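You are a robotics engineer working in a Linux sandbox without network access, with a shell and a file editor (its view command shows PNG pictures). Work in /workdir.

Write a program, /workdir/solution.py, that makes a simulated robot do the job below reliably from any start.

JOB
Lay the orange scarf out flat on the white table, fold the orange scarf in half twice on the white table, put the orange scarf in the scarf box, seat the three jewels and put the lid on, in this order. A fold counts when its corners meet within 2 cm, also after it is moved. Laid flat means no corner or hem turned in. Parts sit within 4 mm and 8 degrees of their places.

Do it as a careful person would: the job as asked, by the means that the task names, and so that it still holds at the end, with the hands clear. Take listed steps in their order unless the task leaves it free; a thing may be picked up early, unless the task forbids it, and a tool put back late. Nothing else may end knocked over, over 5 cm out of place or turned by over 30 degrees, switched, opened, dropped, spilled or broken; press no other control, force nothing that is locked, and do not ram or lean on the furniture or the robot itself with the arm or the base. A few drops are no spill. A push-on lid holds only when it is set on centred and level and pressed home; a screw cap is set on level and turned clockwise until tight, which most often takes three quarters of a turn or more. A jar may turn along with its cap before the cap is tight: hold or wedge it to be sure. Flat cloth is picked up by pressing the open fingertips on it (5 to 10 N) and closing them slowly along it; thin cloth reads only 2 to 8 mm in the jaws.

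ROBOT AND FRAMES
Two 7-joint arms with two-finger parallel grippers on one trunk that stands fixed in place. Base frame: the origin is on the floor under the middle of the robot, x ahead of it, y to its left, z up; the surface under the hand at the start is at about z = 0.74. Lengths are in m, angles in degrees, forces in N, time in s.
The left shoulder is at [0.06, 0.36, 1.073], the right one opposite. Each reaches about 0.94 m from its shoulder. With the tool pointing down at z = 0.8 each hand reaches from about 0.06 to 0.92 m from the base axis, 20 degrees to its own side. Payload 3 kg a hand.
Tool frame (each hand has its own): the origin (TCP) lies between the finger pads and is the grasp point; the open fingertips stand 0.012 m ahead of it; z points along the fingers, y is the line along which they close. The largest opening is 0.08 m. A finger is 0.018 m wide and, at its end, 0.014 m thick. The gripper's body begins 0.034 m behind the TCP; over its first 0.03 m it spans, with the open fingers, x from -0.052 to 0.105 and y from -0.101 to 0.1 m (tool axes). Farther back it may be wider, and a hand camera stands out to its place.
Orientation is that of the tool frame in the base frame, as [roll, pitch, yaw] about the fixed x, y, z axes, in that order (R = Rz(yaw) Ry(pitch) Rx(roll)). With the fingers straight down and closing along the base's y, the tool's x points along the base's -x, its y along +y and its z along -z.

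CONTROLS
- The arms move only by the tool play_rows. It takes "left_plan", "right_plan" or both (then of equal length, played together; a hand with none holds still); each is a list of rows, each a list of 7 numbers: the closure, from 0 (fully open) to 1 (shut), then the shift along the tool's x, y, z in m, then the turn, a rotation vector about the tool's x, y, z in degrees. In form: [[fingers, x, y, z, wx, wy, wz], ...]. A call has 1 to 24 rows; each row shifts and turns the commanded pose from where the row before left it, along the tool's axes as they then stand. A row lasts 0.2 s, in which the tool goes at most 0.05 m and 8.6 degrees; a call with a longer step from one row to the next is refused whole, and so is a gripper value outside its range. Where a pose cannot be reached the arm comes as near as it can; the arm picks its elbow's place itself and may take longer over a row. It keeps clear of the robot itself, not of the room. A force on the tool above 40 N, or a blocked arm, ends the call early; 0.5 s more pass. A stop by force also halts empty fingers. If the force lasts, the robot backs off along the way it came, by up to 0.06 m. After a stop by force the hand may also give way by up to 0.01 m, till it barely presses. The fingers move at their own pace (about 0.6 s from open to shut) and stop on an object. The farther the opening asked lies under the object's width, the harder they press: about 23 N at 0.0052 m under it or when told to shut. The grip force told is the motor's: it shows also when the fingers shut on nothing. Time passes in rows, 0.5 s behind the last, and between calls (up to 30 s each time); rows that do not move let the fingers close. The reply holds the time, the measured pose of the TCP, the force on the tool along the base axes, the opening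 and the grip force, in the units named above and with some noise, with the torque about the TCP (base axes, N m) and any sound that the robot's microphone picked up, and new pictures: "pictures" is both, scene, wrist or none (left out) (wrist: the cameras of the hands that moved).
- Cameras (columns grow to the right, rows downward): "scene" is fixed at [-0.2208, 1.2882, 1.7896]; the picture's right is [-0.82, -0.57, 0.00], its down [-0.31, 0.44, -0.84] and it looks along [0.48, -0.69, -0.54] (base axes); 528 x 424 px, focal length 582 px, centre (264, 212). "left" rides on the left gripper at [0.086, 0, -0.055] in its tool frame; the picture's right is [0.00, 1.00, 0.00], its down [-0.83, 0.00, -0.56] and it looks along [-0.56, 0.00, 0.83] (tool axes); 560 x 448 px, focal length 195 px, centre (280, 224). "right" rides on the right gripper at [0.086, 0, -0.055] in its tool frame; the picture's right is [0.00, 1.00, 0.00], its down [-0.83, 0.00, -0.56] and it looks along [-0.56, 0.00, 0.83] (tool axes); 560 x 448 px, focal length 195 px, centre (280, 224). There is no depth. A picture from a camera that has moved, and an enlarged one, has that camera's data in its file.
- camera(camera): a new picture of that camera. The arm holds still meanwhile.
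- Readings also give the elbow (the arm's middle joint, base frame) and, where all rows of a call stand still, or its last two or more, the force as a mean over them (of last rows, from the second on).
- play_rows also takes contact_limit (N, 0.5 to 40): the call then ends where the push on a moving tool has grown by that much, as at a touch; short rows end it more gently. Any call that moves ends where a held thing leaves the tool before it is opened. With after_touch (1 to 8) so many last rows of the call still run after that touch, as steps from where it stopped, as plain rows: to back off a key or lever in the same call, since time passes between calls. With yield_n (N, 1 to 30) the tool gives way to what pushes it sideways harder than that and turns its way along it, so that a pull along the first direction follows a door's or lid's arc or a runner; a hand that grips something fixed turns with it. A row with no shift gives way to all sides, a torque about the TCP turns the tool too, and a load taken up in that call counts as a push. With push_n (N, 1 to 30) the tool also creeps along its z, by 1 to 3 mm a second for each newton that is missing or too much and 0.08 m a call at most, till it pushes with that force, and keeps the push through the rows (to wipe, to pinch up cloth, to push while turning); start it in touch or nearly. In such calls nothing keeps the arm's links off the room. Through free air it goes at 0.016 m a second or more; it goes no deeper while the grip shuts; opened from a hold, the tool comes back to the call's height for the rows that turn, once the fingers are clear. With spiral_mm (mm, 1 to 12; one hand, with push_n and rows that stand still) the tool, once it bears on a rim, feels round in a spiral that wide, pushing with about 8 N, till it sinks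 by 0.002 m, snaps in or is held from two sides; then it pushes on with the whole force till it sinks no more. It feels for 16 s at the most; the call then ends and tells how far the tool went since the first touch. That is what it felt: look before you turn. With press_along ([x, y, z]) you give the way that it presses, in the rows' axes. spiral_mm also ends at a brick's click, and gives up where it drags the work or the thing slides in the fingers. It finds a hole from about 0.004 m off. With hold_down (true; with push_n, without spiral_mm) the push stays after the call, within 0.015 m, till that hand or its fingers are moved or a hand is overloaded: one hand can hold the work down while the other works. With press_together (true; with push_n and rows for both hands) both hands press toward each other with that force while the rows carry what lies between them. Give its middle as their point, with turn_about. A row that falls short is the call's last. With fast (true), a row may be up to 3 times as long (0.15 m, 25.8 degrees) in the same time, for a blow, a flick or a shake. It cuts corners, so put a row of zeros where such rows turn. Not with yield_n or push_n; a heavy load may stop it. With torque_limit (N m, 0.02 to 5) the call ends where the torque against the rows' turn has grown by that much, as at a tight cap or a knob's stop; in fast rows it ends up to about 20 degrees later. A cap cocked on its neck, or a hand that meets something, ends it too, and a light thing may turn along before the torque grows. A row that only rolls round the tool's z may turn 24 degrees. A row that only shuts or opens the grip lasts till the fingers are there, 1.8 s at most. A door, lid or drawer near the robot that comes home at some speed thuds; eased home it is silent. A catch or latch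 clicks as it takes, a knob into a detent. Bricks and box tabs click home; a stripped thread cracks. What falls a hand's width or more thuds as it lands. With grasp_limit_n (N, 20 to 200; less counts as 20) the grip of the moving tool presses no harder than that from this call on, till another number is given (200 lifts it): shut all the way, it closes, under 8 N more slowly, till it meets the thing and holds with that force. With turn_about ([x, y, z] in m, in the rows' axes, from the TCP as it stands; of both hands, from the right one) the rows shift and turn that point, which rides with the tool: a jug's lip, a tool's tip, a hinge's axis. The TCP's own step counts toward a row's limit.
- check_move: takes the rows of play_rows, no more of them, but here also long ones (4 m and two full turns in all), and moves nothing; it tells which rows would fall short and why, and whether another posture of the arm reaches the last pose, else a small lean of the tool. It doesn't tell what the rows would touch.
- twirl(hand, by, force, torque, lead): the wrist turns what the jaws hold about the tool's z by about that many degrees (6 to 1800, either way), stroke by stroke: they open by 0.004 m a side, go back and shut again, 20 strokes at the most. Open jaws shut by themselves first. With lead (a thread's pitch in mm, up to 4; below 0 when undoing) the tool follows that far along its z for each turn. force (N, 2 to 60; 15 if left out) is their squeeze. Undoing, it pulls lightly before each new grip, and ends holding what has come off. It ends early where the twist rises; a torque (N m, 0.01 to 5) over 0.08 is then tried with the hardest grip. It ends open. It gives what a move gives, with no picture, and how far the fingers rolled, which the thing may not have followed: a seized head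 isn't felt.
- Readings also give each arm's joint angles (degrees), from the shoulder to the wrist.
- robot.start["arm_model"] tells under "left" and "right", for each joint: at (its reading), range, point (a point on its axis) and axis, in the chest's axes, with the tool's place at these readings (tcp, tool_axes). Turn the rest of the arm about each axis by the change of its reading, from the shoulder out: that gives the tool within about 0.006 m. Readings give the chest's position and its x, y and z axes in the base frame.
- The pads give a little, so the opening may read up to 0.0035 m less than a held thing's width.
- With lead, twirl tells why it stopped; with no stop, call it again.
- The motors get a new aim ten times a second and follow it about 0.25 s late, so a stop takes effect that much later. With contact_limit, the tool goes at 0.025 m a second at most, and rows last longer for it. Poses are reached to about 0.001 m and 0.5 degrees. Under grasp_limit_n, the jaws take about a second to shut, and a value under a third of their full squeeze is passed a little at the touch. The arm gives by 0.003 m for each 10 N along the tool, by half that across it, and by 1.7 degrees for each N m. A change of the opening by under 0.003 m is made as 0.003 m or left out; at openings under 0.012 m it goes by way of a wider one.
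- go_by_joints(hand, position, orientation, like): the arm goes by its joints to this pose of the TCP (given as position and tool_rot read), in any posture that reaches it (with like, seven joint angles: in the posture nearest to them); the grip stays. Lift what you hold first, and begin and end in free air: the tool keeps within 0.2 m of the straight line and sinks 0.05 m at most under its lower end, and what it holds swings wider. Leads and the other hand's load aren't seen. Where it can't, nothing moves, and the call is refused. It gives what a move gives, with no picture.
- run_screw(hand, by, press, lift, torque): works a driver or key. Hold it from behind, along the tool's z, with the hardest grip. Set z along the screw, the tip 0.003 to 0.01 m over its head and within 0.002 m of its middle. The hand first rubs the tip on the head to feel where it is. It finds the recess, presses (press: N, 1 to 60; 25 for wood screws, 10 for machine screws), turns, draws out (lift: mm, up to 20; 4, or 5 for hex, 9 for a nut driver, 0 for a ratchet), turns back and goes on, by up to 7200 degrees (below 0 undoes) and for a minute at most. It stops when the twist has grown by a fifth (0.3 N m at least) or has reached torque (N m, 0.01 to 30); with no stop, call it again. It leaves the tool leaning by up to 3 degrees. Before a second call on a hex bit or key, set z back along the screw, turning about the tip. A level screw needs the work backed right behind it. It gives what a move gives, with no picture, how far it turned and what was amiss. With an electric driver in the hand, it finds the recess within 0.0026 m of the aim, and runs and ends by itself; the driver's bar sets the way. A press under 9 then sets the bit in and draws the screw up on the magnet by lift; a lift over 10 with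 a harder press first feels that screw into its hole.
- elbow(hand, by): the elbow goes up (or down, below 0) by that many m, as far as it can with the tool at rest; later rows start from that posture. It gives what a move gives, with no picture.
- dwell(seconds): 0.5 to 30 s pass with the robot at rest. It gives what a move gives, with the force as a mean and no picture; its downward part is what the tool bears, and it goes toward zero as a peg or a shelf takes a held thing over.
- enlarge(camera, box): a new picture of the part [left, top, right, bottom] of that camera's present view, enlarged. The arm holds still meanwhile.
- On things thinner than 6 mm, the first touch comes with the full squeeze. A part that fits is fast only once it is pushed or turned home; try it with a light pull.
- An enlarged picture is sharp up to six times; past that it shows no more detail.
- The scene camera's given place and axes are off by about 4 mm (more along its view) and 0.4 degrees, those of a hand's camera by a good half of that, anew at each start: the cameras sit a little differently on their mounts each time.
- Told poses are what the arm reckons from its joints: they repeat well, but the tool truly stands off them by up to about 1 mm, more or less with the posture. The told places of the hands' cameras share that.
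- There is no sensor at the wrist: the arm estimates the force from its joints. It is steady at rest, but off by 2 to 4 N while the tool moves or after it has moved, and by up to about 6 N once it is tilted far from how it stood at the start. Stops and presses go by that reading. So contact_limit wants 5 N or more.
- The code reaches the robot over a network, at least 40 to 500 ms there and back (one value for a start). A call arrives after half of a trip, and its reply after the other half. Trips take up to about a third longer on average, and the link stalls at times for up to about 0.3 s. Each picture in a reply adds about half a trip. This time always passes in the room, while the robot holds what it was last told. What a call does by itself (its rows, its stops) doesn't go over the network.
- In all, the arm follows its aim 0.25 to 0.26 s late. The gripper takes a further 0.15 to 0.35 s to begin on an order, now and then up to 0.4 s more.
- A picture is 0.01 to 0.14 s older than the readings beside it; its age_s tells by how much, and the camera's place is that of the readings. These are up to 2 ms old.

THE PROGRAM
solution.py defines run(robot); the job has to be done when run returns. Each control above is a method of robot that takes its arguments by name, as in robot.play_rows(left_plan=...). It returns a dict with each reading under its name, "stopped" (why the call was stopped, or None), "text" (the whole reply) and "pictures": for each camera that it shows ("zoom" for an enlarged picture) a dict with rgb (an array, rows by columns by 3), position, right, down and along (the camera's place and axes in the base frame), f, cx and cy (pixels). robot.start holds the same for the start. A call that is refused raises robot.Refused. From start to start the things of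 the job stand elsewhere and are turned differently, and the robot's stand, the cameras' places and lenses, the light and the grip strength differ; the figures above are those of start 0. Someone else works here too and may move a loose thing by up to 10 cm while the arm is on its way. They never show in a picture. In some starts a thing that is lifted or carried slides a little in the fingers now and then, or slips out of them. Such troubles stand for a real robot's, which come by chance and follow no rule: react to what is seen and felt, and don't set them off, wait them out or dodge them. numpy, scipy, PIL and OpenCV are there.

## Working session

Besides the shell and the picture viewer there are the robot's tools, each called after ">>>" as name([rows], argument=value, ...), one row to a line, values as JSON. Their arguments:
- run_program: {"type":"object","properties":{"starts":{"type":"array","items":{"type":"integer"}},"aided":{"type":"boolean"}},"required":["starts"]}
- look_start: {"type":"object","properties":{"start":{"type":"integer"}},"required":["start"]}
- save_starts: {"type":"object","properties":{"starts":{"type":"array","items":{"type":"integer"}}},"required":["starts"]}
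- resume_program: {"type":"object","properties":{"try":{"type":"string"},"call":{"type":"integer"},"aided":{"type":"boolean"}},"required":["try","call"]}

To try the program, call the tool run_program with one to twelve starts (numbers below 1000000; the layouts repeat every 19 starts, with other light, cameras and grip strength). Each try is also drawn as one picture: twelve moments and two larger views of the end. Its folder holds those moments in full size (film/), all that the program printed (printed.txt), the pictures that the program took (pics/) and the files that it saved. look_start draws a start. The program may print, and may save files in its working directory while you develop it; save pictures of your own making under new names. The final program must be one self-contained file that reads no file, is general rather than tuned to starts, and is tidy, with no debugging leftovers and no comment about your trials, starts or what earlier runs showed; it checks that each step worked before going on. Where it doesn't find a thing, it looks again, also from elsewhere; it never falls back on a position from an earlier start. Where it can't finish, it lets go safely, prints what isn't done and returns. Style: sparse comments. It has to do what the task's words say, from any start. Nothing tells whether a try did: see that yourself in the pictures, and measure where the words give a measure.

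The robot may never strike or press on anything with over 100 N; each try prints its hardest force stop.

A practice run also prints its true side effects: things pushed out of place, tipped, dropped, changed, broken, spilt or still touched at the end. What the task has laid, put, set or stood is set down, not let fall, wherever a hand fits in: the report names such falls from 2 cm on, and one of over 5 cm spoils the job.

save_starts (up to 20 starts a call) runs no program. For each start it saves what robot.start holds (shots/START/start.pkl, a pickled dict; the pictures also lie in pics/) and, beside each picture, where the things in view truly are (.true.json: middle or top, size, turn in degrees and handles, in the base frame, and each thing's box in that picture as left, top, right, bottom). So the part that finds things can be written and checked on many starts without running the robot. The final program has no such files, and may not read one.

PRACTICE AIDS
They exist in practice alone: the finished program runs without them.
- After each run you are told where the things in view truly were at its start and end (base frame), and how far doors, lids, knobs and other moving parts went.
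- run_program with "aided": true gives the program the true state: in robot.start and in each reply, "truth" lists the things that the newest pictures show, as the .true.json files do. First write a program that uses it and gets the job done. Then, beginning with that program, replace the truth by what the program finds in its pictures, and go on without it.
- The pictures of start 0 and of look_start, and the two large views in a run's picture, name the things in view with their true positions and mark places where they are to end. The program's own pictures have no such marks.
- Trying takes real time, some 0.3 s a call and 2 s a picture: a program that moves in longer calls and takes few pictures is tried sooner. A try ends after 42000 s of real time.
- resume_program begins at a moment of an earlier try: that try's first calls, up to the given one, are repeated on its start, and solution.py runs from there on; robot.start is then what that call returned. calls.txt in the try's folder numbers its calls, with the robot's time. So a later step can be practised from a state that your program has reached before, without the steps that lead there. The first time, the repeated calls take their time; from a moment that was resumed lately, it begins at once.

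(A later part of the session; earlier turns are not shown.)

```bash
cd /workdir && ls runs/034_start71 runs/034_start71/* | head -40; grep -v TEXT runs/034_start71/log.txt 2>/dev/null | cut -c1-260 | head -70
```

```text
runs/034_start71/calls.txt
runs/034_start71/film.png
runs/034_start71/log.pkl
runs/034_start71/log.txt
runs/034_start71/printed.txt
runs/034_start71/solution.py

runs/034_start71:
calls.txt
film
film.png
log.pkl
log.txt
pics
printed.txt
solution.py

runs/034_start71/film:
00_0s.png
01_29s.png
02_68s.png
03_98s.png
04_126s.png
05_161s.png
06_244s.png
07_306s.png
08_385s.png
09_478s.png
10_659s.png
11_761s.png

runs/034_start71/pics:
000_left.json
000_left.png
000_right.json
000_right.png
000_scene.json
000_scene.png
002_zoom.json
002_zoom.png
    5|0 survey 0.42 [0.684, 0.0425] box [0.6554, 0.3534] -11.6297 ([0.658, 0.355, 0.763], -12.0, 0) lid [0.6868, -0.3983] -72.7089 ([0.684, -0.401, 0.761], 107.0, 0) {'ring': [0.496, -0.077], 'square brooch': [0.555, -0.165], 'round brooch': [0.468, -0.391]}
   18|1 calib right [-2.1, -1.3, -1.3, 0.6, -3.0, -0.7, -0.2, -0.2, 684.9, -401.5, -72750.0] 0.1028 ([0.684, -0.401, 0.761], 107.0, 0)
   33|1 calib left [0.5, 2.2, 2.7, -0.4, 0.7, -1.4, -0.2, -0.4, 658.5, 354.0, -11582.9] 0.1123 ([0.658, 0.355, 0.763], -12.0, 0)
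   37|1 work [0.6505, -0.0214] 0.4205
   39|1 close ring [0.5002, -0.0762] 0.0 ([0.5, -0.076, 0.752], -1.0, 0)
   45|1 grip ring 0.0264 [0.5001, -0.076, 0.7647, -14.7995, -0.1, -0.3] ([0.5, -0.076, 0.752], -1.0, 0)
   56|2 set down ring [0.4965, 0.46]
   61|2 close square brooch [0.557, -0.1637] -24.7754 ([0.558, -0.163, 0.749], 65.0, 0)
   67|2 grip square brooch 0.0266 [0.5576, -0.1634, 0.7603, -114.9, 0.2, 0.0] ([0.558, -0.163, 0.749], 65.0, 0)
   79|4 set down square brooch [0.4965, 0.55]
   83|4 watch 0.213 sides [294, 105, 182, 121] miss [2, 10, 9, 8] -29 T [[.624,.125,.741],[.702,.049,.741],[.566,-.035,.75],[.618,.042,.793]] 0.2 d [98,99,102,108,160,170]
   83|4 tip [0.5399, -0.1037] 37.5323
   99|6 pinched {'left': 0.0022} T [[.624,.125,.741],[.702,.049,.741],[.53,-.042,.762],[.619,.042,.791]] 0.2 d [97,97,108,125,192,195]
  117|9 trail [0.562, -0.0079] 43.507 0.2527 T [[.561,-.014,.741],[.726,-.022,.753],[.819,.278,.822],[.709,.184,.741]] 0.27 d [165,165,207,247,321,397]
  128|11 pinched {'right': 0.0} T [[.558,-.006,.741],[.72,-.02,.755],[.819,.276,.822],[.708,.186,.741]] 0.27 d [163,164,206,243,319,392]
  133|12 trail [0.56, -0.0009] 44.5557 0.2749 T [[.558,-.006,.741],[.72,-.02,.755],[.819,.276,.822],[.708,.186,.741]] 0.27 d [163,164,206,243,319,392]
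  145|14 pinched {'right': 0.0019} T [[.585,.003,.753],[.714,-.022,.757],[.824,.263,.816],[.708,.187,.741]] 0.25 d [131,157,209,221,311,358]
  152|16 taut 0.3288 0.46 0.3572 {'left': 0.0024, 'right': 0.0019}
  163|18 apex [0.65, 0.0491] 55.8644 0.3005 -168.9025 0.299 T [[.496,-.211,.761],[.61,-.087,.756],[.533,.168,.744],[.651,.05,.741]] 0.38 d [143,166,168,266,304,381]
  174|19 pinched {'left': 0.0091} T [[.496,-.211,.761],[.616,-.078,.764],[.533,.168,.744],[.641,.038,.759]] 0.36 d [118,169,179,260,288,381]
  179|20 apex [0.66, 0.0481] 54.2472 0.3053 -168.7593 0.3009 T [[.496,-.211,.761],[.612,-.087,.754],[.533,.167,.744],[.662,.053,.741]] 0.39 d [149,169,172,266,312,380]
  196|22 pinched {'left': 0.0022} T [[.496,-.211,.761],[.617,-.082,.762],[.533,.167,.744],[.645,.028,.746]] 0.36 d [114,176,178,263,282,380]
  201|22 taut 0.25 0.28 0.2792 {'left': 0.0022, 'right': 0.0019}
  218|24 watch 0.5 sides [235, 458, 218, 158] miss [6, 30, 3, 0] -39 T [[.814,-.181,.741],[.803,.013,.759],[.465,.069,.741],[.793,.128,.741]] 0.49 d [116,195,309,333,343,429]
  218|24 tip [0.4855, 0.0727] 13.3311
  245|27 pinched {'left': 0.0019} T [[.814,-.181,.741],[.803,.012,.758],[.483,.07,.777],[.792,.128,.741]] 0.48 d [117,194,309,316,325,416]
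  261|30 trail [0.452, -0.0349] 22.6794 0.2381 T [[.45,-.042,.741],[.601,.037,.74],[.778,.253,.853],[.589,.062,.742]] 0.38 d [27,170,173,290,301,455]
  276|32 pinched {'right': 0.0014} T [[.445,-.039,.756],[.6,.036,.74],[.778,.254,.853],[.588,.062,.742]] 0.37 d [28,172,175,292,303,454]
  282|33 taut 0.42 0.46 0.4602 {'left': 0.0019, 'right': 0.0014}
  292|35 apex [0.696, -0.0369] 44.7058 0.3046 -179.6534 0.2968 T [[.479,-.288,.776],[.64,-.069,.741],[.477,.185,.746],[.698,-.033,.741]] 0.52 d [68,274,301,310,337,473]
  307|36 pinched {'left': 0.0019} T [[.475,-.28,.765],[.64,-.07,.741],[.477,.184,.742],[.683,-.048,.744]] 0.5 d [48,268,301,310,312,464]
  312|37 taut 0.25 0.28 0.2795 {'left': 0.0019, 'right': 0.0014}
  330|38 watch 0.944 sides [354, 330, 319, 357] miss [10, 7, 0, 21] 3 T [[.812,-.181,.741],[.494,-.207,.742],[.444,.142,.741],[.783,.124,.741]] 0.91 d [306,319,339,352,439,489]
  341|39 slid 0.352 T [[.743,-.2,.741],[.401,-.197,.73],[.406,.152,.725],[.747,.138,.741]] 0.95 d [338,341,342,349,481,487]
  345|39 swing left [7, 7, 19, 128, -2, 45, -61] [14, -6, 16, 152, -122, 28, 56]
  349|39 swing right [11, 3, 11, 132, -1, 44, -66] [22, -9, 2, 155, -130, 26, 58]
  352|39 joints [[18, 31, 19, 149, -140, 60, 80], [28, 28, 5, 151, -145, 56, 87]]
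  356|40 scooped {'left': 0.0017, 'right': 0.0017} T [[.743,-.2,.741],[.401,-.193,.756],[.401,.151,.756],[.747,.138,.741]] 0.96 d [338,342,344,346,479,490]
  363|41 hung T [[.861,-.199,.759],[.859,-.194,1.106],[.858,.15,1.106],[.847,.134,.759]] 0.12 d [333,344,347,347,477,492]
  380|42 watch 1.013 sides [352, 350, 350, 352] miss [2, 2, 10, 3] -1 T [[.791,-.199,.741],[.441,-.196,.743],[.443,.155,.741],[.794,.142,.741]] 0.97 d [341,350,351,351,488,496]
  394|43 pinched {'left': 0.0019, 'right': 0.0019} T [[.772,-.203,.741],[.457,-.197,.743],[.461,.157,.741],[.777,.146,.741]] 0.89 d [315,316,349,354,469,475]
  410|44 watch 0.462 sides [358, 157, 355, 157] miss [0, 2, 2, 0] 0 T [[.409,-.194,.74],[.406,-.192,.742],[.408,.16,.74],[.414,.157,.74]] 0.5 d [4,6,349,351,352,354]
  420|44 swing right [26, 6, 6, 125, 0, 47, -57] [39, 3, 5, 141, -104, 36, 46]
  423|44 joints [[42, 34, 8, 135, -122, 52, 76]]
  427|45 scooped {'left': 0.0799, 'right': 0.0022} T [[.409,-.194,.74],[.404,-.191,.741],[.408,.159,.74],[.413,.157,.74]] 0.5 d [5,5,348,350,351,353]
  446|47 pinched {'left': 0.0024} T [[.417,-.183,.742],[.412,-.181,.744],[.416,.148,.741],[.42,.146,.741]] 0.45 d [4,5,327,329,329,331]
  446|47 joints [[31, 41, 5, 103, 0, 39, -144], [42, 27, 10, 140, -118, 51, 73]]
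  450|47 hanging [[36, 51, 9, 57, 0, 71, -137], [20, -9, -1, 154, -66, 11, -7]] T [[.446,-.175,.824],[.447,-.176,.827],[.458,-.131,.804],[.463,-.129,.802]] 0.1 d [3,5,49,51,53,55]
  453|48 laid T [[.437,-.028,.741],[.438,-.039,.743],[.435,.001,.746],[.444,-.013,.741]] 0.26 d [11,16,17,26,29,40]
  471|49 watch 0.276 sides [186, 188, 185, 181] miss [2, 14, 7, 6] -12 T [[.436,-.029,.741],[.437,-.04,.743],[.434,.0,.746],[.443,-.014,.741]] 0.27 d [11,16,17,26,29,40]
  486|51 pinched {'left': 0.0031} T [[.449,-.031,.741],[.455,-.039,.743],[.441,.0,.743],[.451,-.012,.741]] 0.24 d [10,15,19,27,32,41]
  486|51 way 123.4171 32.6753
  494|52 in T [[.729,.233,.745],[.732,.239,.748],[.694,.215,.746],[.702,.225,.745]] 0.24 d [7,12,28,33,39,44]
  500|53 packed 31960 0 [-0.0945, -0.1305] [0.0945, 0.0655] [162, 194, 201, 166] [0, 2, 29, 5] T [[.729,.234,.745],[.731,.239,.747],[.695,.216,.749],[.702,.225,.745]] 0.26 d [5,12,28,32,38,42]
  503|53 box [0.6585, 0.3539] -11.5907 ([0.658, 0.355, 0.763], -12.0, 0)
  506|53 close ring [0.4964, 0.4601] 0.0 ([0.496, 0.46, 0.752], 0.0, 0)
  512|53 grip ring 0.0274 [0.4965, 0.4598, 0.7642, -2.1005, -0.3, 0.1] ([0.496, 0.46, 0.752], 0.0, 0)
  521|54 insert ring [0.6136, 0.4734] [0.6137, 0.4733, 0.7808, -101.1005, -0.3, 0.1] 0.0132 ([0.614, 0.474, 0.769], -99.0, 0) ([0.658, 0.355, 0.763], -12.0, 0)
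  530|54 pressed ring 0.0035 ([0.614, 0.474, 0.768], -99.0, 0) ([0.658, 0.355, 0.763], -12.0, 0)
Trying again: the ring is not seated.
  530|54 TROUBLE the ring is not seated ['run', 'seat'] {'left': [0.614, 0.473, 0.82, -101.201, -0.3, 0.2], 'right': [0.361, -0.6, 1.048, 0.2, 0.0, -0.2]} {'left': 0.0026, 'right': 0.0799}
  544|55 survey 0.4205 [0.684, 0.0425] box [0.6579, 0.3546] -11.5597 ([0.658, 0.355, 0.763], -12.0, 0) lid [0.685, -0.4021] -72.7383 ([0.684, -0.401, 0.761], 107.0, 0) {'ring': [0.614, 0.473], 'round brooch': [0.466, -0.395], 'square brooch': [0.497, 0.55]}
  548|55 close ring [0.6143, 0.4741] 0.0 ([0.614, 0.474, 0.768], -99.0, 0)
  554|55 grip ring 0.0254 [0.6139, 0.4732, 0.7826, 56.5, 0.0, 0.0] ([0.614, 0.474, 0.768], -100.0, 0)
  562|55 set down ring [0.4965, 0.46]
  567|55 box [0.6586, 0.3542] -11.5916 ([0.658, 0.355, 0.763], -12.0, 0)
  570|56 close ring [0.4975, 0.4614] 0.0 ([0.497, 0.461, 0.752], -100.0, 0)
  576|56 grip ring 0.0271 [0.4971, 0.4616, 0.7639, -2.2993, 0.2, 0.2] ([0.497, 0.462, 0.752], -100.0, 0)
  585|56 insert ring [0.6137, 0.4736] [0.6145, 0.4742, 0.7806, -101.8, 0.0, 0.1] 0.0134 ([0.615, 0.474, 0.769], 160.0, 0) ([0.658, 0.355, 0.763], -12.0, 0)
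  594|57 pressed ring 0.0004 ([0.614, 0.475, 0.768], 160.0, 0) ([0.658, 0.355, 0.763], -12.0, 0)
```

```bash
cd /workdir && cat dev/s.py dev/rect.py dev/tag.py; for s in 70 71 72 76; do echo == $s; grep -E 'watch|slid|scooped' runs/034_start$s/log.txt | cut -c1-110; done
```

```text
# s.py run starts(comma|all) regex [width] [maxtrouble]: compact log
import sys,re,glob
run,starts,pat=sys.argv[1:4]; W=int(sys.argv[4]) if len(sys.argv)>4 else 130; MT=int(sys.argv[5]) if len(sys.argv)>5 else 3
ds=sorted(glob.glob(f'/workdir/runs/{run}_start*'),key=lambda d:int(d.split('start')[-1]))
for d in ds:
    k=d.split('start')[-1]
    if starts!='all' and k not in starts.split(','): continue
    print('==',k); n=0; last=None
    for l in open(d+'/log.txt'):
        l=l.strip(); n+='TROUBLE' in l
        if n>MT: print('...'); break
        if not re.search(pat,l): continue
        if 'K' not in pat[-1:]: l=re.sub(r' T \[\[.*\]\] ',' ',l)
        l=re.sub(r'(?<![0-9])0\.(\d)',r'.\1',l).replace(', ',',').replace("'",'').replace('"','')
        for a,b in (('out of reach,approached as far as the arm can','OOR'),(' (1 is at the shoulder)',''),('; the commanded pose is now the measured one',''),('   TEXT ',''),('run,fold_and_pack,',''),(' (the readings are from after the stop)',''),('the force on the tool passed its limit at','force'),('left','L'),('right','R')): l=l.replace(a,b)
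        key=re.sub(r'[\d.]','',l)[:22]
        if 'OOR' in l and key==last: continue
        last=key; print(l[:W])
# rect.py run starts regex [n] [cols] [w]: rectified top views (with true corners) of the pictures just before matching log lines
import sys,re,glob,numpy as np,cv2
sys.path[:0]=['/workdir/dev','/workdir']; from v import load,sheet
import solution as S
run,starts,pat=sys.argv[1:4]; kw=dict(a.split('=') for a in sys.argv[4:]); top=int(kw.pop('n',99)); R=float(kw.pop('r',.22)); z=float(kw.pop('z',.742)); at=kw.pop('at','mean'); ims=[]
for d in sorted(glob.glob(f'/workdir/runs/{run}_start*'),key=lambda d:int(d.split('start')[-1])):
    k=d.split('start')[-1]
    if starts!='all' and k not in starts.split(','): continue
    P=load(d.split('/')[-1]); n=0; last=-99
    for l in open(d+'/log.txt'):
        if re.search(pat,l) and n<top:
            t=float(l.split('|')[0])
            if t-last<float(kw.get('skip',0)): continue
            last=t; n+=1; p=[p for p in P if p['t']<=t+.6][-1]
            v=S.View(p['pic'],p['white'] if p['white'] is not None else np.ones(3),p['mount']); c=np.array(p['truth'].get('orange scarf',{}).get('own_corners',[[.55,0,.74]]*4))
            m=c.mean(0) if at=='mean' else c[np.argmin(c@eval(at))]
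            F=S.Frame(m); g=F.grid((2*R*.8,2*R),R/200); im=np.clip(v.sample(S.raised(g,z)),0,255).astype(np.uint8).copy()
            for i,q in enumerate(c):
                u=(F.local(q)+(R*.8,R))/(R/200); cv2.circle(im,(int(u[1]),int(u[0])),4,[(255,0,0),(0,0,255),(0,160,0),(0,0,0)][i],2)
            ims.append((im,f"{k} {t:.0f}"))
kw.pop('skip',0); sheet(ims,**{k:int(v) for k,v in kw.items()})
# tag.py run starts regex [offset,offset] : the pictures taken just before log lines that match
import sys,re,glob
sys.path[:0]=['/workdir/dev']; from v import load,sheet
run,starts,pat=sys.argv[1:4]; kw=dict(a.split('=') for a in sys.argv[4:]); offs=[int(o) for o in kw.pop('o','0').split(',')]; top=int(kw.pop('n',99)); ims=[]
for d in sorted(glob.glob(f'/workdir/runs/{run}_start*'),key=lambda d:int(d.split('start')[-1])):
    k=d.split('start')[-1]
    if starts!='all' and k not in starts.split(','): continue
    P=load(d.split('/')[-1]); n=0
    for l in open(d+'/log.txt'):
        if re.search(pat,l) and n<top:
            n+=1; t=float(l.split('|')[0]); i=max(j for j,p in enumerate(P) if p['t']<=t+.6)
            ims+=[(P[i+o]['pic']['rgb'],f"{k}:{i+o} {P[i+o]['tag']} {P[i+o]['t']:.0f}") for o in offs if i+o<len(P)]
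sheet(ims,**{k:int(v) for k,v in kw.items()})
== 70
   62|2 watch 0.257 sides [300, 103, 304, 113] miss [8, 0, 21, 41] -12 T [[.662,.105,.741],[.753,.035,.741],[.
  219|24 watch 1.004 sides [354, 353, 349, 349] miss [0, 9, 21, 10] 4 T [[.821,-.152,.741],[.477,-.195,.741],[
  230|25 slid 0.3446 T [[.746,-.177,.741],[.405,-.18,.729],[.4,.167,.743],[.753,.156,.741]] 0.96 d [333,341,34
  246|26 scooped {'left': 0.0016, 'right': 0.0016} T [[.746,-.177,.741],[.404,-.178,.755],[.403,.167,.756],[.7
  270|28 watch 1.02 sides [353, 354, 353, 353] miss [0, 7, 13, 5] 0 T [[.792,-.178,.741],[.443,-.181,.741],[.4
  280|29 slid 0.347 T [[.749,-.18,.741],[.402,-.181,.733],[.4,.167,.742],[.754,.16,.741]] 0.96 d [340,347,348,
  295|30 scooped {'left': 0.002, 'right': 0.0016} T [[.749,-.18,.741],[.403,-.178,.755],[.405,.166,.755],[.753
  320|33 watch 1.02 sides [350, 353, 354, 352] miss [0, 6, 12, 4] 0 T [[.791,-.183,.741],[.441,-.182,.741],[.4
  330|34 slid 0.348 T [[.749,-.183,.741],[.401,-.181,.732],[.401,.167,.744],[.755,.159,.742]] 0.97 d [342,348,
  346|34 scooped {'left': 0.002, 'right': 0.0016} T [[.748,-.184,.741],[.402,-.179,.756],[.406,.167,.754],[.75
  371|36 watch 1.025 sides [352, 353, 354, 354] miss [0, 6, 12, 5] -1 T [[.792,-.184,.741],[.442,-.183,.741],[
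  403|39 watch 0.443 sides [357, 153, 360, 148] miss [0, 0, 9, 2] 0 T [[.411,-.172,.737],[.399,-.164,.733],[.4
  422|40 scooped {'left': 0.078, 'right': 0.0024} T [[.41,-.171,.738],[.398,-.162,.733],[.402,.187,.74],[.407,
  468|44 watch 0.286 sides [196, 199, 179, 181] miss [5, 22, 16, 8] -11 T [[.448,-.061,.741],[.444,-.059,.741]
== 71
   83|4 watch 0.213 sides [294, 105, 182, 121] miss [2, 10, 9, 8] -29 T [[.624,.125,.741],[.702,.049,.741],[.5
  218|24 watch 0.5 sides [235, 458, 218, 158] miss [6, 30, 3, 0] -39 T [[.814,-.181,.741],[.803,.013,.759],[.4
  330|38 watch 0.944 sides [354, 330, 319, 357] miss [10, 7, 0, 21] 3 T [[.812,-.181,.741],[.494,-.207,.742],[
  341|39 slid 0.352 T [[.743,-.2,.741],[.401,-.197,.73],[.406,.152,.725],[.747,.138,.741]] 0.95 d [338,341,342
  356|40 scooped {'left': 0.0017, 'right': 0.0017} T [[.743,-.2,.741],[.401,-.193,.756],[.401,.151,.756],[.747
  380|42 watch 1.013 sides [352, 350, 350, 352] miss [2, 2, 10, 3] -1 T [[.791,-.199,.741],[.441,-.196,.743],[
  410|44 watch 0.462 sides [358, 157, 355, 157] miss [0, 2, 2, 0] 0 T [[.409,-.194,.74],[.406,-.192,.742],[.40
  427|45 scooped {'left': 0.0799, 'right': 0.0022} T [[.409,-.194,.74],[.404,-.191,.741],[.408,.159,.74],[.413
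  471|49 watch 0.276 sides [186, 188, 185, 181] miss [2, 14, 7, 6] -12 T [[.436,-.029,.741],[.437,-.04,.743],[
== 72
   86|3 watch 0.214 sides [297, 105, 179, 123] miss [1, 8, 8, 9] -29 T [[.574,.175,.741],[.652,.099,.741],[.51
  251|28 watch 0.255 sides [189, 238, 233, 173] miss [39, 12, 54, 2] -36 T [[.555,.016,.741],[.485,.076,.741],
  392|47 watch 0.988 sides [354, 352, 334, 354] miss [13, 10, 3, 14] -4 T [[.397,.183,.745],[.732,.141,.751],[
  402|47 slid 0.335 T [[.354,.16,.728],[.689,.143,.748],[.701,-.185,.741],[.361,-.178,.749]] 0.95 d [328,336,3
  417|48 scooped {'left': 0.0018, 'right': 0.002} T [[.351,.158,.755],[.689,.143,.748],[.699,-.186,.741],[.364
  445|50 watch 1.021 sides [349, 352, 351, 355] miss [7, 8, 6, 7] -1 T [[.394,.16,.746],[.735,.147,.748],[.748
  473|52 watch 0.458 sides [357, 160, 356, 149] miss [0, 0, 0, 2] 0 T [[.35,.167,.748],[.365,.159,.735],[.363,
  490|53 scooped {'left': 0.0775, 'right': 0.003} T [[.35,.167,.747],[.365,.158,.734],[.362,-.184,.744],[.371,
  534|59 watch 0.28 sides [191, 185, 182, 184] miss [5, 9, 4, 3] -9 T [[.386,.002,.741],[.404,-.027,.747],[.39
== 76
   83|3 watch 0.255 sides [261, 151, 265, 106] miss [15, 25, 22, 20] -5 T [[.654,.109,.741],[.726,.046,.741],[
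  233|26 watch 0.527 sides [217, 233, 259, 432] miss [92, 0, 0, 10] 22 T [[.754,-.198,.76],[.633,-.089,.744],[
  331|38 watch 0.975 sides [350, 339, 337, 356] miss [4, 14, 0, 18] 4 T [[.819,-.21,.741],[.493,-.229,.763],[.
  342|39 slid 0.3396 T [[.744,-.242,.741],[.406,-.227,.76],[.4,.11,.735],[.751,.091,.742]] 0.95 d [333,337,338
  356|40 scooped {'left': 0.0018, 'right': 0.0025} T [[.744,-.242,.741],[.409,-.235,.762],[.401,.106,.757],[.7
  381|42 watch 1.012 sides [351, 351, 349, 353] miss [0, 6, 4, 5] -1 T [[.796,-.241,.741],[.45,-.235,.759],[.4
  412|44 watch 0.444 sides [355, 159, 355, 147] miss [0, 0, 6, 0] 0 T [[.405,-.228,.739],[.407,-.226,.755],[.4
  431|45 scooped {'left': 0.0778, 'right': 0.0027} T [[.405,-.228,.74],[.407,-.224,.756],[.4,.121,.742],[.406,
  473|49 watch 0.294 sides [194, 190, 196, 183] miss [1, 17, 3, 5] -10 T [[.436,-.043,.748],[.444,-.048,.758],
```

```bash
cd /workdir && cat dev/cc.py && python3 dev/cc.py 034 70:270,70:371,71:380,72:445,76:381
```

```text
# cc.py run start:time,... : rectified crops round the four true corners
import sys,numpy as np,cv2
sys.path[:0]=['/workdir/dev','/workdir']; from v import load,sheet
import solution as S
run=sys.argv[1]; ims=[]; R=float(sys.argv[3]) if len(sys.argv)>3 else .05
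for it in sys.argv[2].split(','):
    k,t=it.split(':'); P=load(f'{run}_start{k}'); p=min(P,key=lambda p:abs(p['t']-float(t)))
    v=S.View(p['pic'],p['white'] if p['white'] is not None else np.ones(3),p['mount']); c=np.array(p['truth']['orange scarf']['own_corners'])
    for q in sorted(c,key=lambda q:(q[0]>c[:,0].mean(),q[1])):
        g=S.Frame(q).grid((2*R,2*R),R/125); im=np.clip(v.sample(S.raised(g,.742)),0,255).astype(np.uint8).copy()
        cv2.circle(im,(125,125),3,(0,0,255),1); ims.append((im,f'{k} z{q[2]*1000-741:.0f}'))
sheet(ims,cols=8,w=250)
```

View /workdir/pics/a.png

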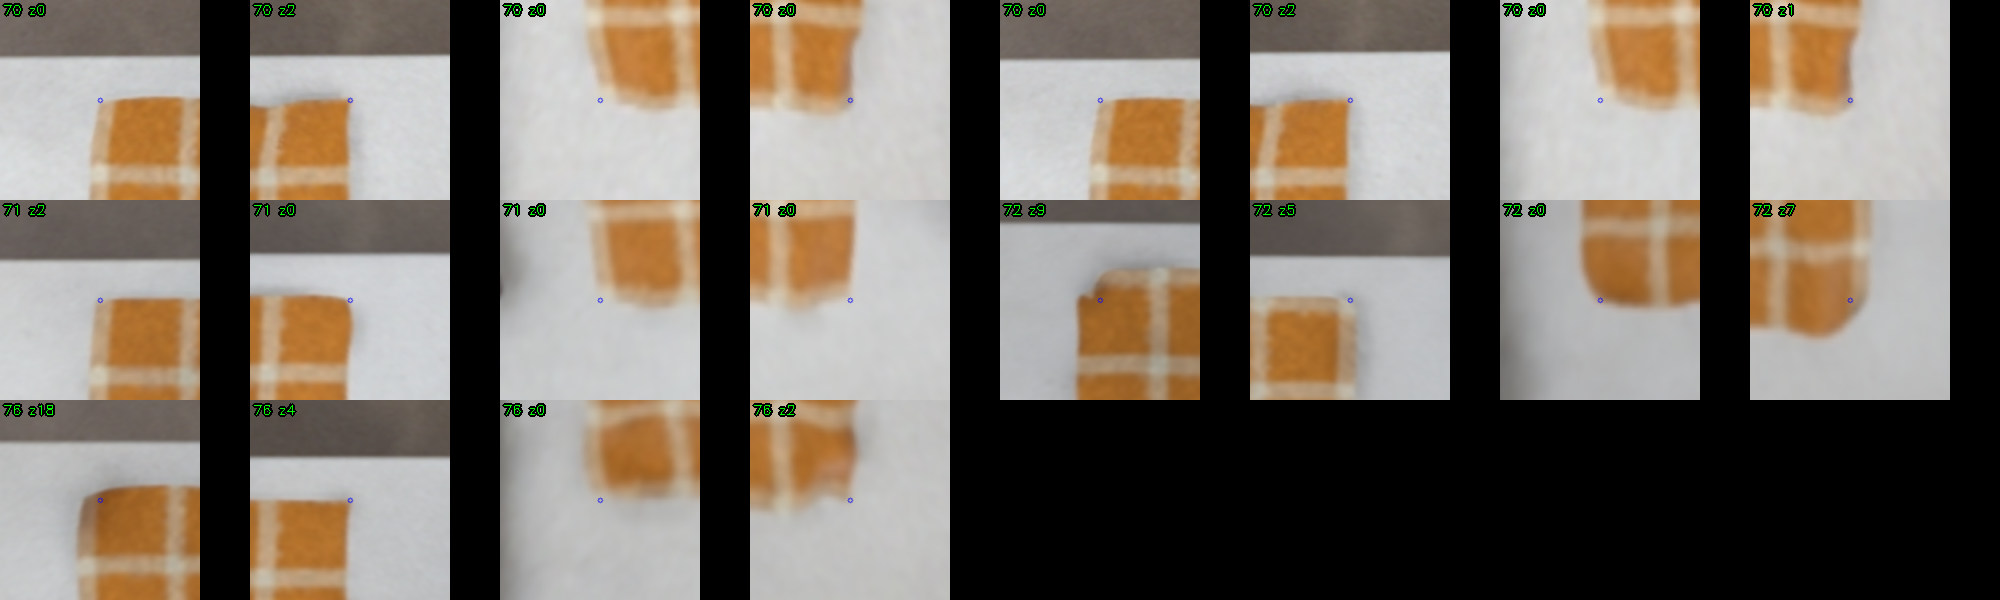

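```bash
cd /workdir && awk '{print}' runs/034_start71/calls.txt | sed -n '1,3p' | cut -c1-300; grep -nE ' 3(4[5-9]|5[0-9]|8[0-4])\.[0-9]' runs/034_start71/calls.txt | cut -c1-220; echo; grep -nE ' 2(1[5-9]|6[5-9]|7[0-3])\.[0-9]' runs/034_start70/calls.txt | cut -c1-200;  python3 dev/s.py 034 75,80 'TROUBLE|TEXT.*force|scooped|slid' 260 2
```

```text
1 1.8 s play_rows
2 1.9 s enlarge
3 2.1 s enlarge
143:143 345.0 s go_by_joints
144:144 348.8 s go_by_joints
145:145 351.9 s play_rows
146:146 354.7 s play_rows
147:147 356.4 s play_rows
148:148 356.5 s enlarge
149:149 356.7 s enlarge
150:150 358.0 s play_rows
156:156 380.1 s play_rows
157:157 380.2 s enlarge
158:158 384.9 s play_rows

96:96 216.8 s play_rows
97:97 219.3 s play_rows
98:98 219.5 s enlarge
115:115 266.5 s play_rows
116:116 270.4 s play_rows
117:117 270.5 s enlarge
== 75
252|22 [stopped in row 7 (L hand): force 40 N]
479|49 slid .3434 .91 d [318,334,334,338,445,488]
496|50 scooped {L: .002,R: .002} .95 d [304,320,336,341,433,485]
535|53 slid .3333 .93 d [317,332,340,349,447,497]
552|55 scooped {L: .0018,R: .0027} .92 d [300,313,341,342,420,492]
590|58 slid .344 .91 d [320,327,340,341,445,493]
603|58 [stopped in row 4 (L hand): force 40 N]
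603|58 TROUBLE stopped in row 4 (L hand): force 40 N [lay_flat,lay_again,grip_overhang,play] {L: [.373,.079,.735,-90.016,.347,54.8],R: [.369,-.239,.739,73.911,-.87,-54.897]} {L: .0465,R: .042}
651|62 slid .348 .85 d [320,321,323,340,442,479]
667|64 scooped {L: .002,R: .002} .86 d [292,300,338,343,432,470]
706|71 slid .3521 .87 d [290,295,311,342,410,464]
722|73 scooped {L: .002,R: .0073} .87 d [293,294,314,342,415,463]
761|80 slid .354 .88 d [294,301,314,342,420,464]
778|82 scooped {L: .002,R: .0022} .88 d [293,299,318,343,423,464]
818|89 slid .353 .88 d [292,303,313,342,421,463]
834|90 scooped {L: .002,R: .002} .88 d [292,302,315,343,423,463]
874|97 slid .352 .89 d [292,299,315,342,421,462]
890|100 scooped {L: .002,R: .002} .89 d [293,306,320,344,432,461]
929|107 slid .3385 .89 d [292,319,321,343,438,463]
945|109 scooped {L: .002,R: .0043} .89 d [291,303,318,344,428,460]
986|117 slid .35 .88 d [293,297,312,342,417,462]
1002|119 scooped {L: .002,R: .002} .89 d [291,298,307,343,415,460]
== 80
293|38 slid .336 .91 d [323,327,329,344,442,492]
305|38 [stopped in row 5 (L hand): force 47 N]
305|38 TROUBLE stopped in row 5 (L hand): force 47 N [lay_flat,lay_again,grip_overhang,play] {L: [.371,.092,.731,-89.502,.859,54.397],R: [.369,-.217,.744,77.782,-.346,-54.7]} {L: .0393,R: .0357}
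344|40 slid .352 .86 d [316,323,326,328,439,474]
357|41 [stopped in row 5 (R hand): force 43 N]
357|41 TROUBLE stopped in row 5 (R hand): force 43 N [lay_flat,lay_again,grip_overhang,play] {L: [.367,.099,.745,-90.122,.343,54.3],R: [.369,-.225,.737,76.778,-1.202,-54.394]} {L: .0365,R: .0378}
394|43 slid .349 .79 d [291,303,328,332,428,459]
409|44 scooped {L: .0111,R: .0025} .82 d [288,297,328,329,420,458]
444|47 slid .35 .82 d [230,266,322,325,361,448]
455|47 [stopped in row 4 (R hand): force 40 N]
...
```

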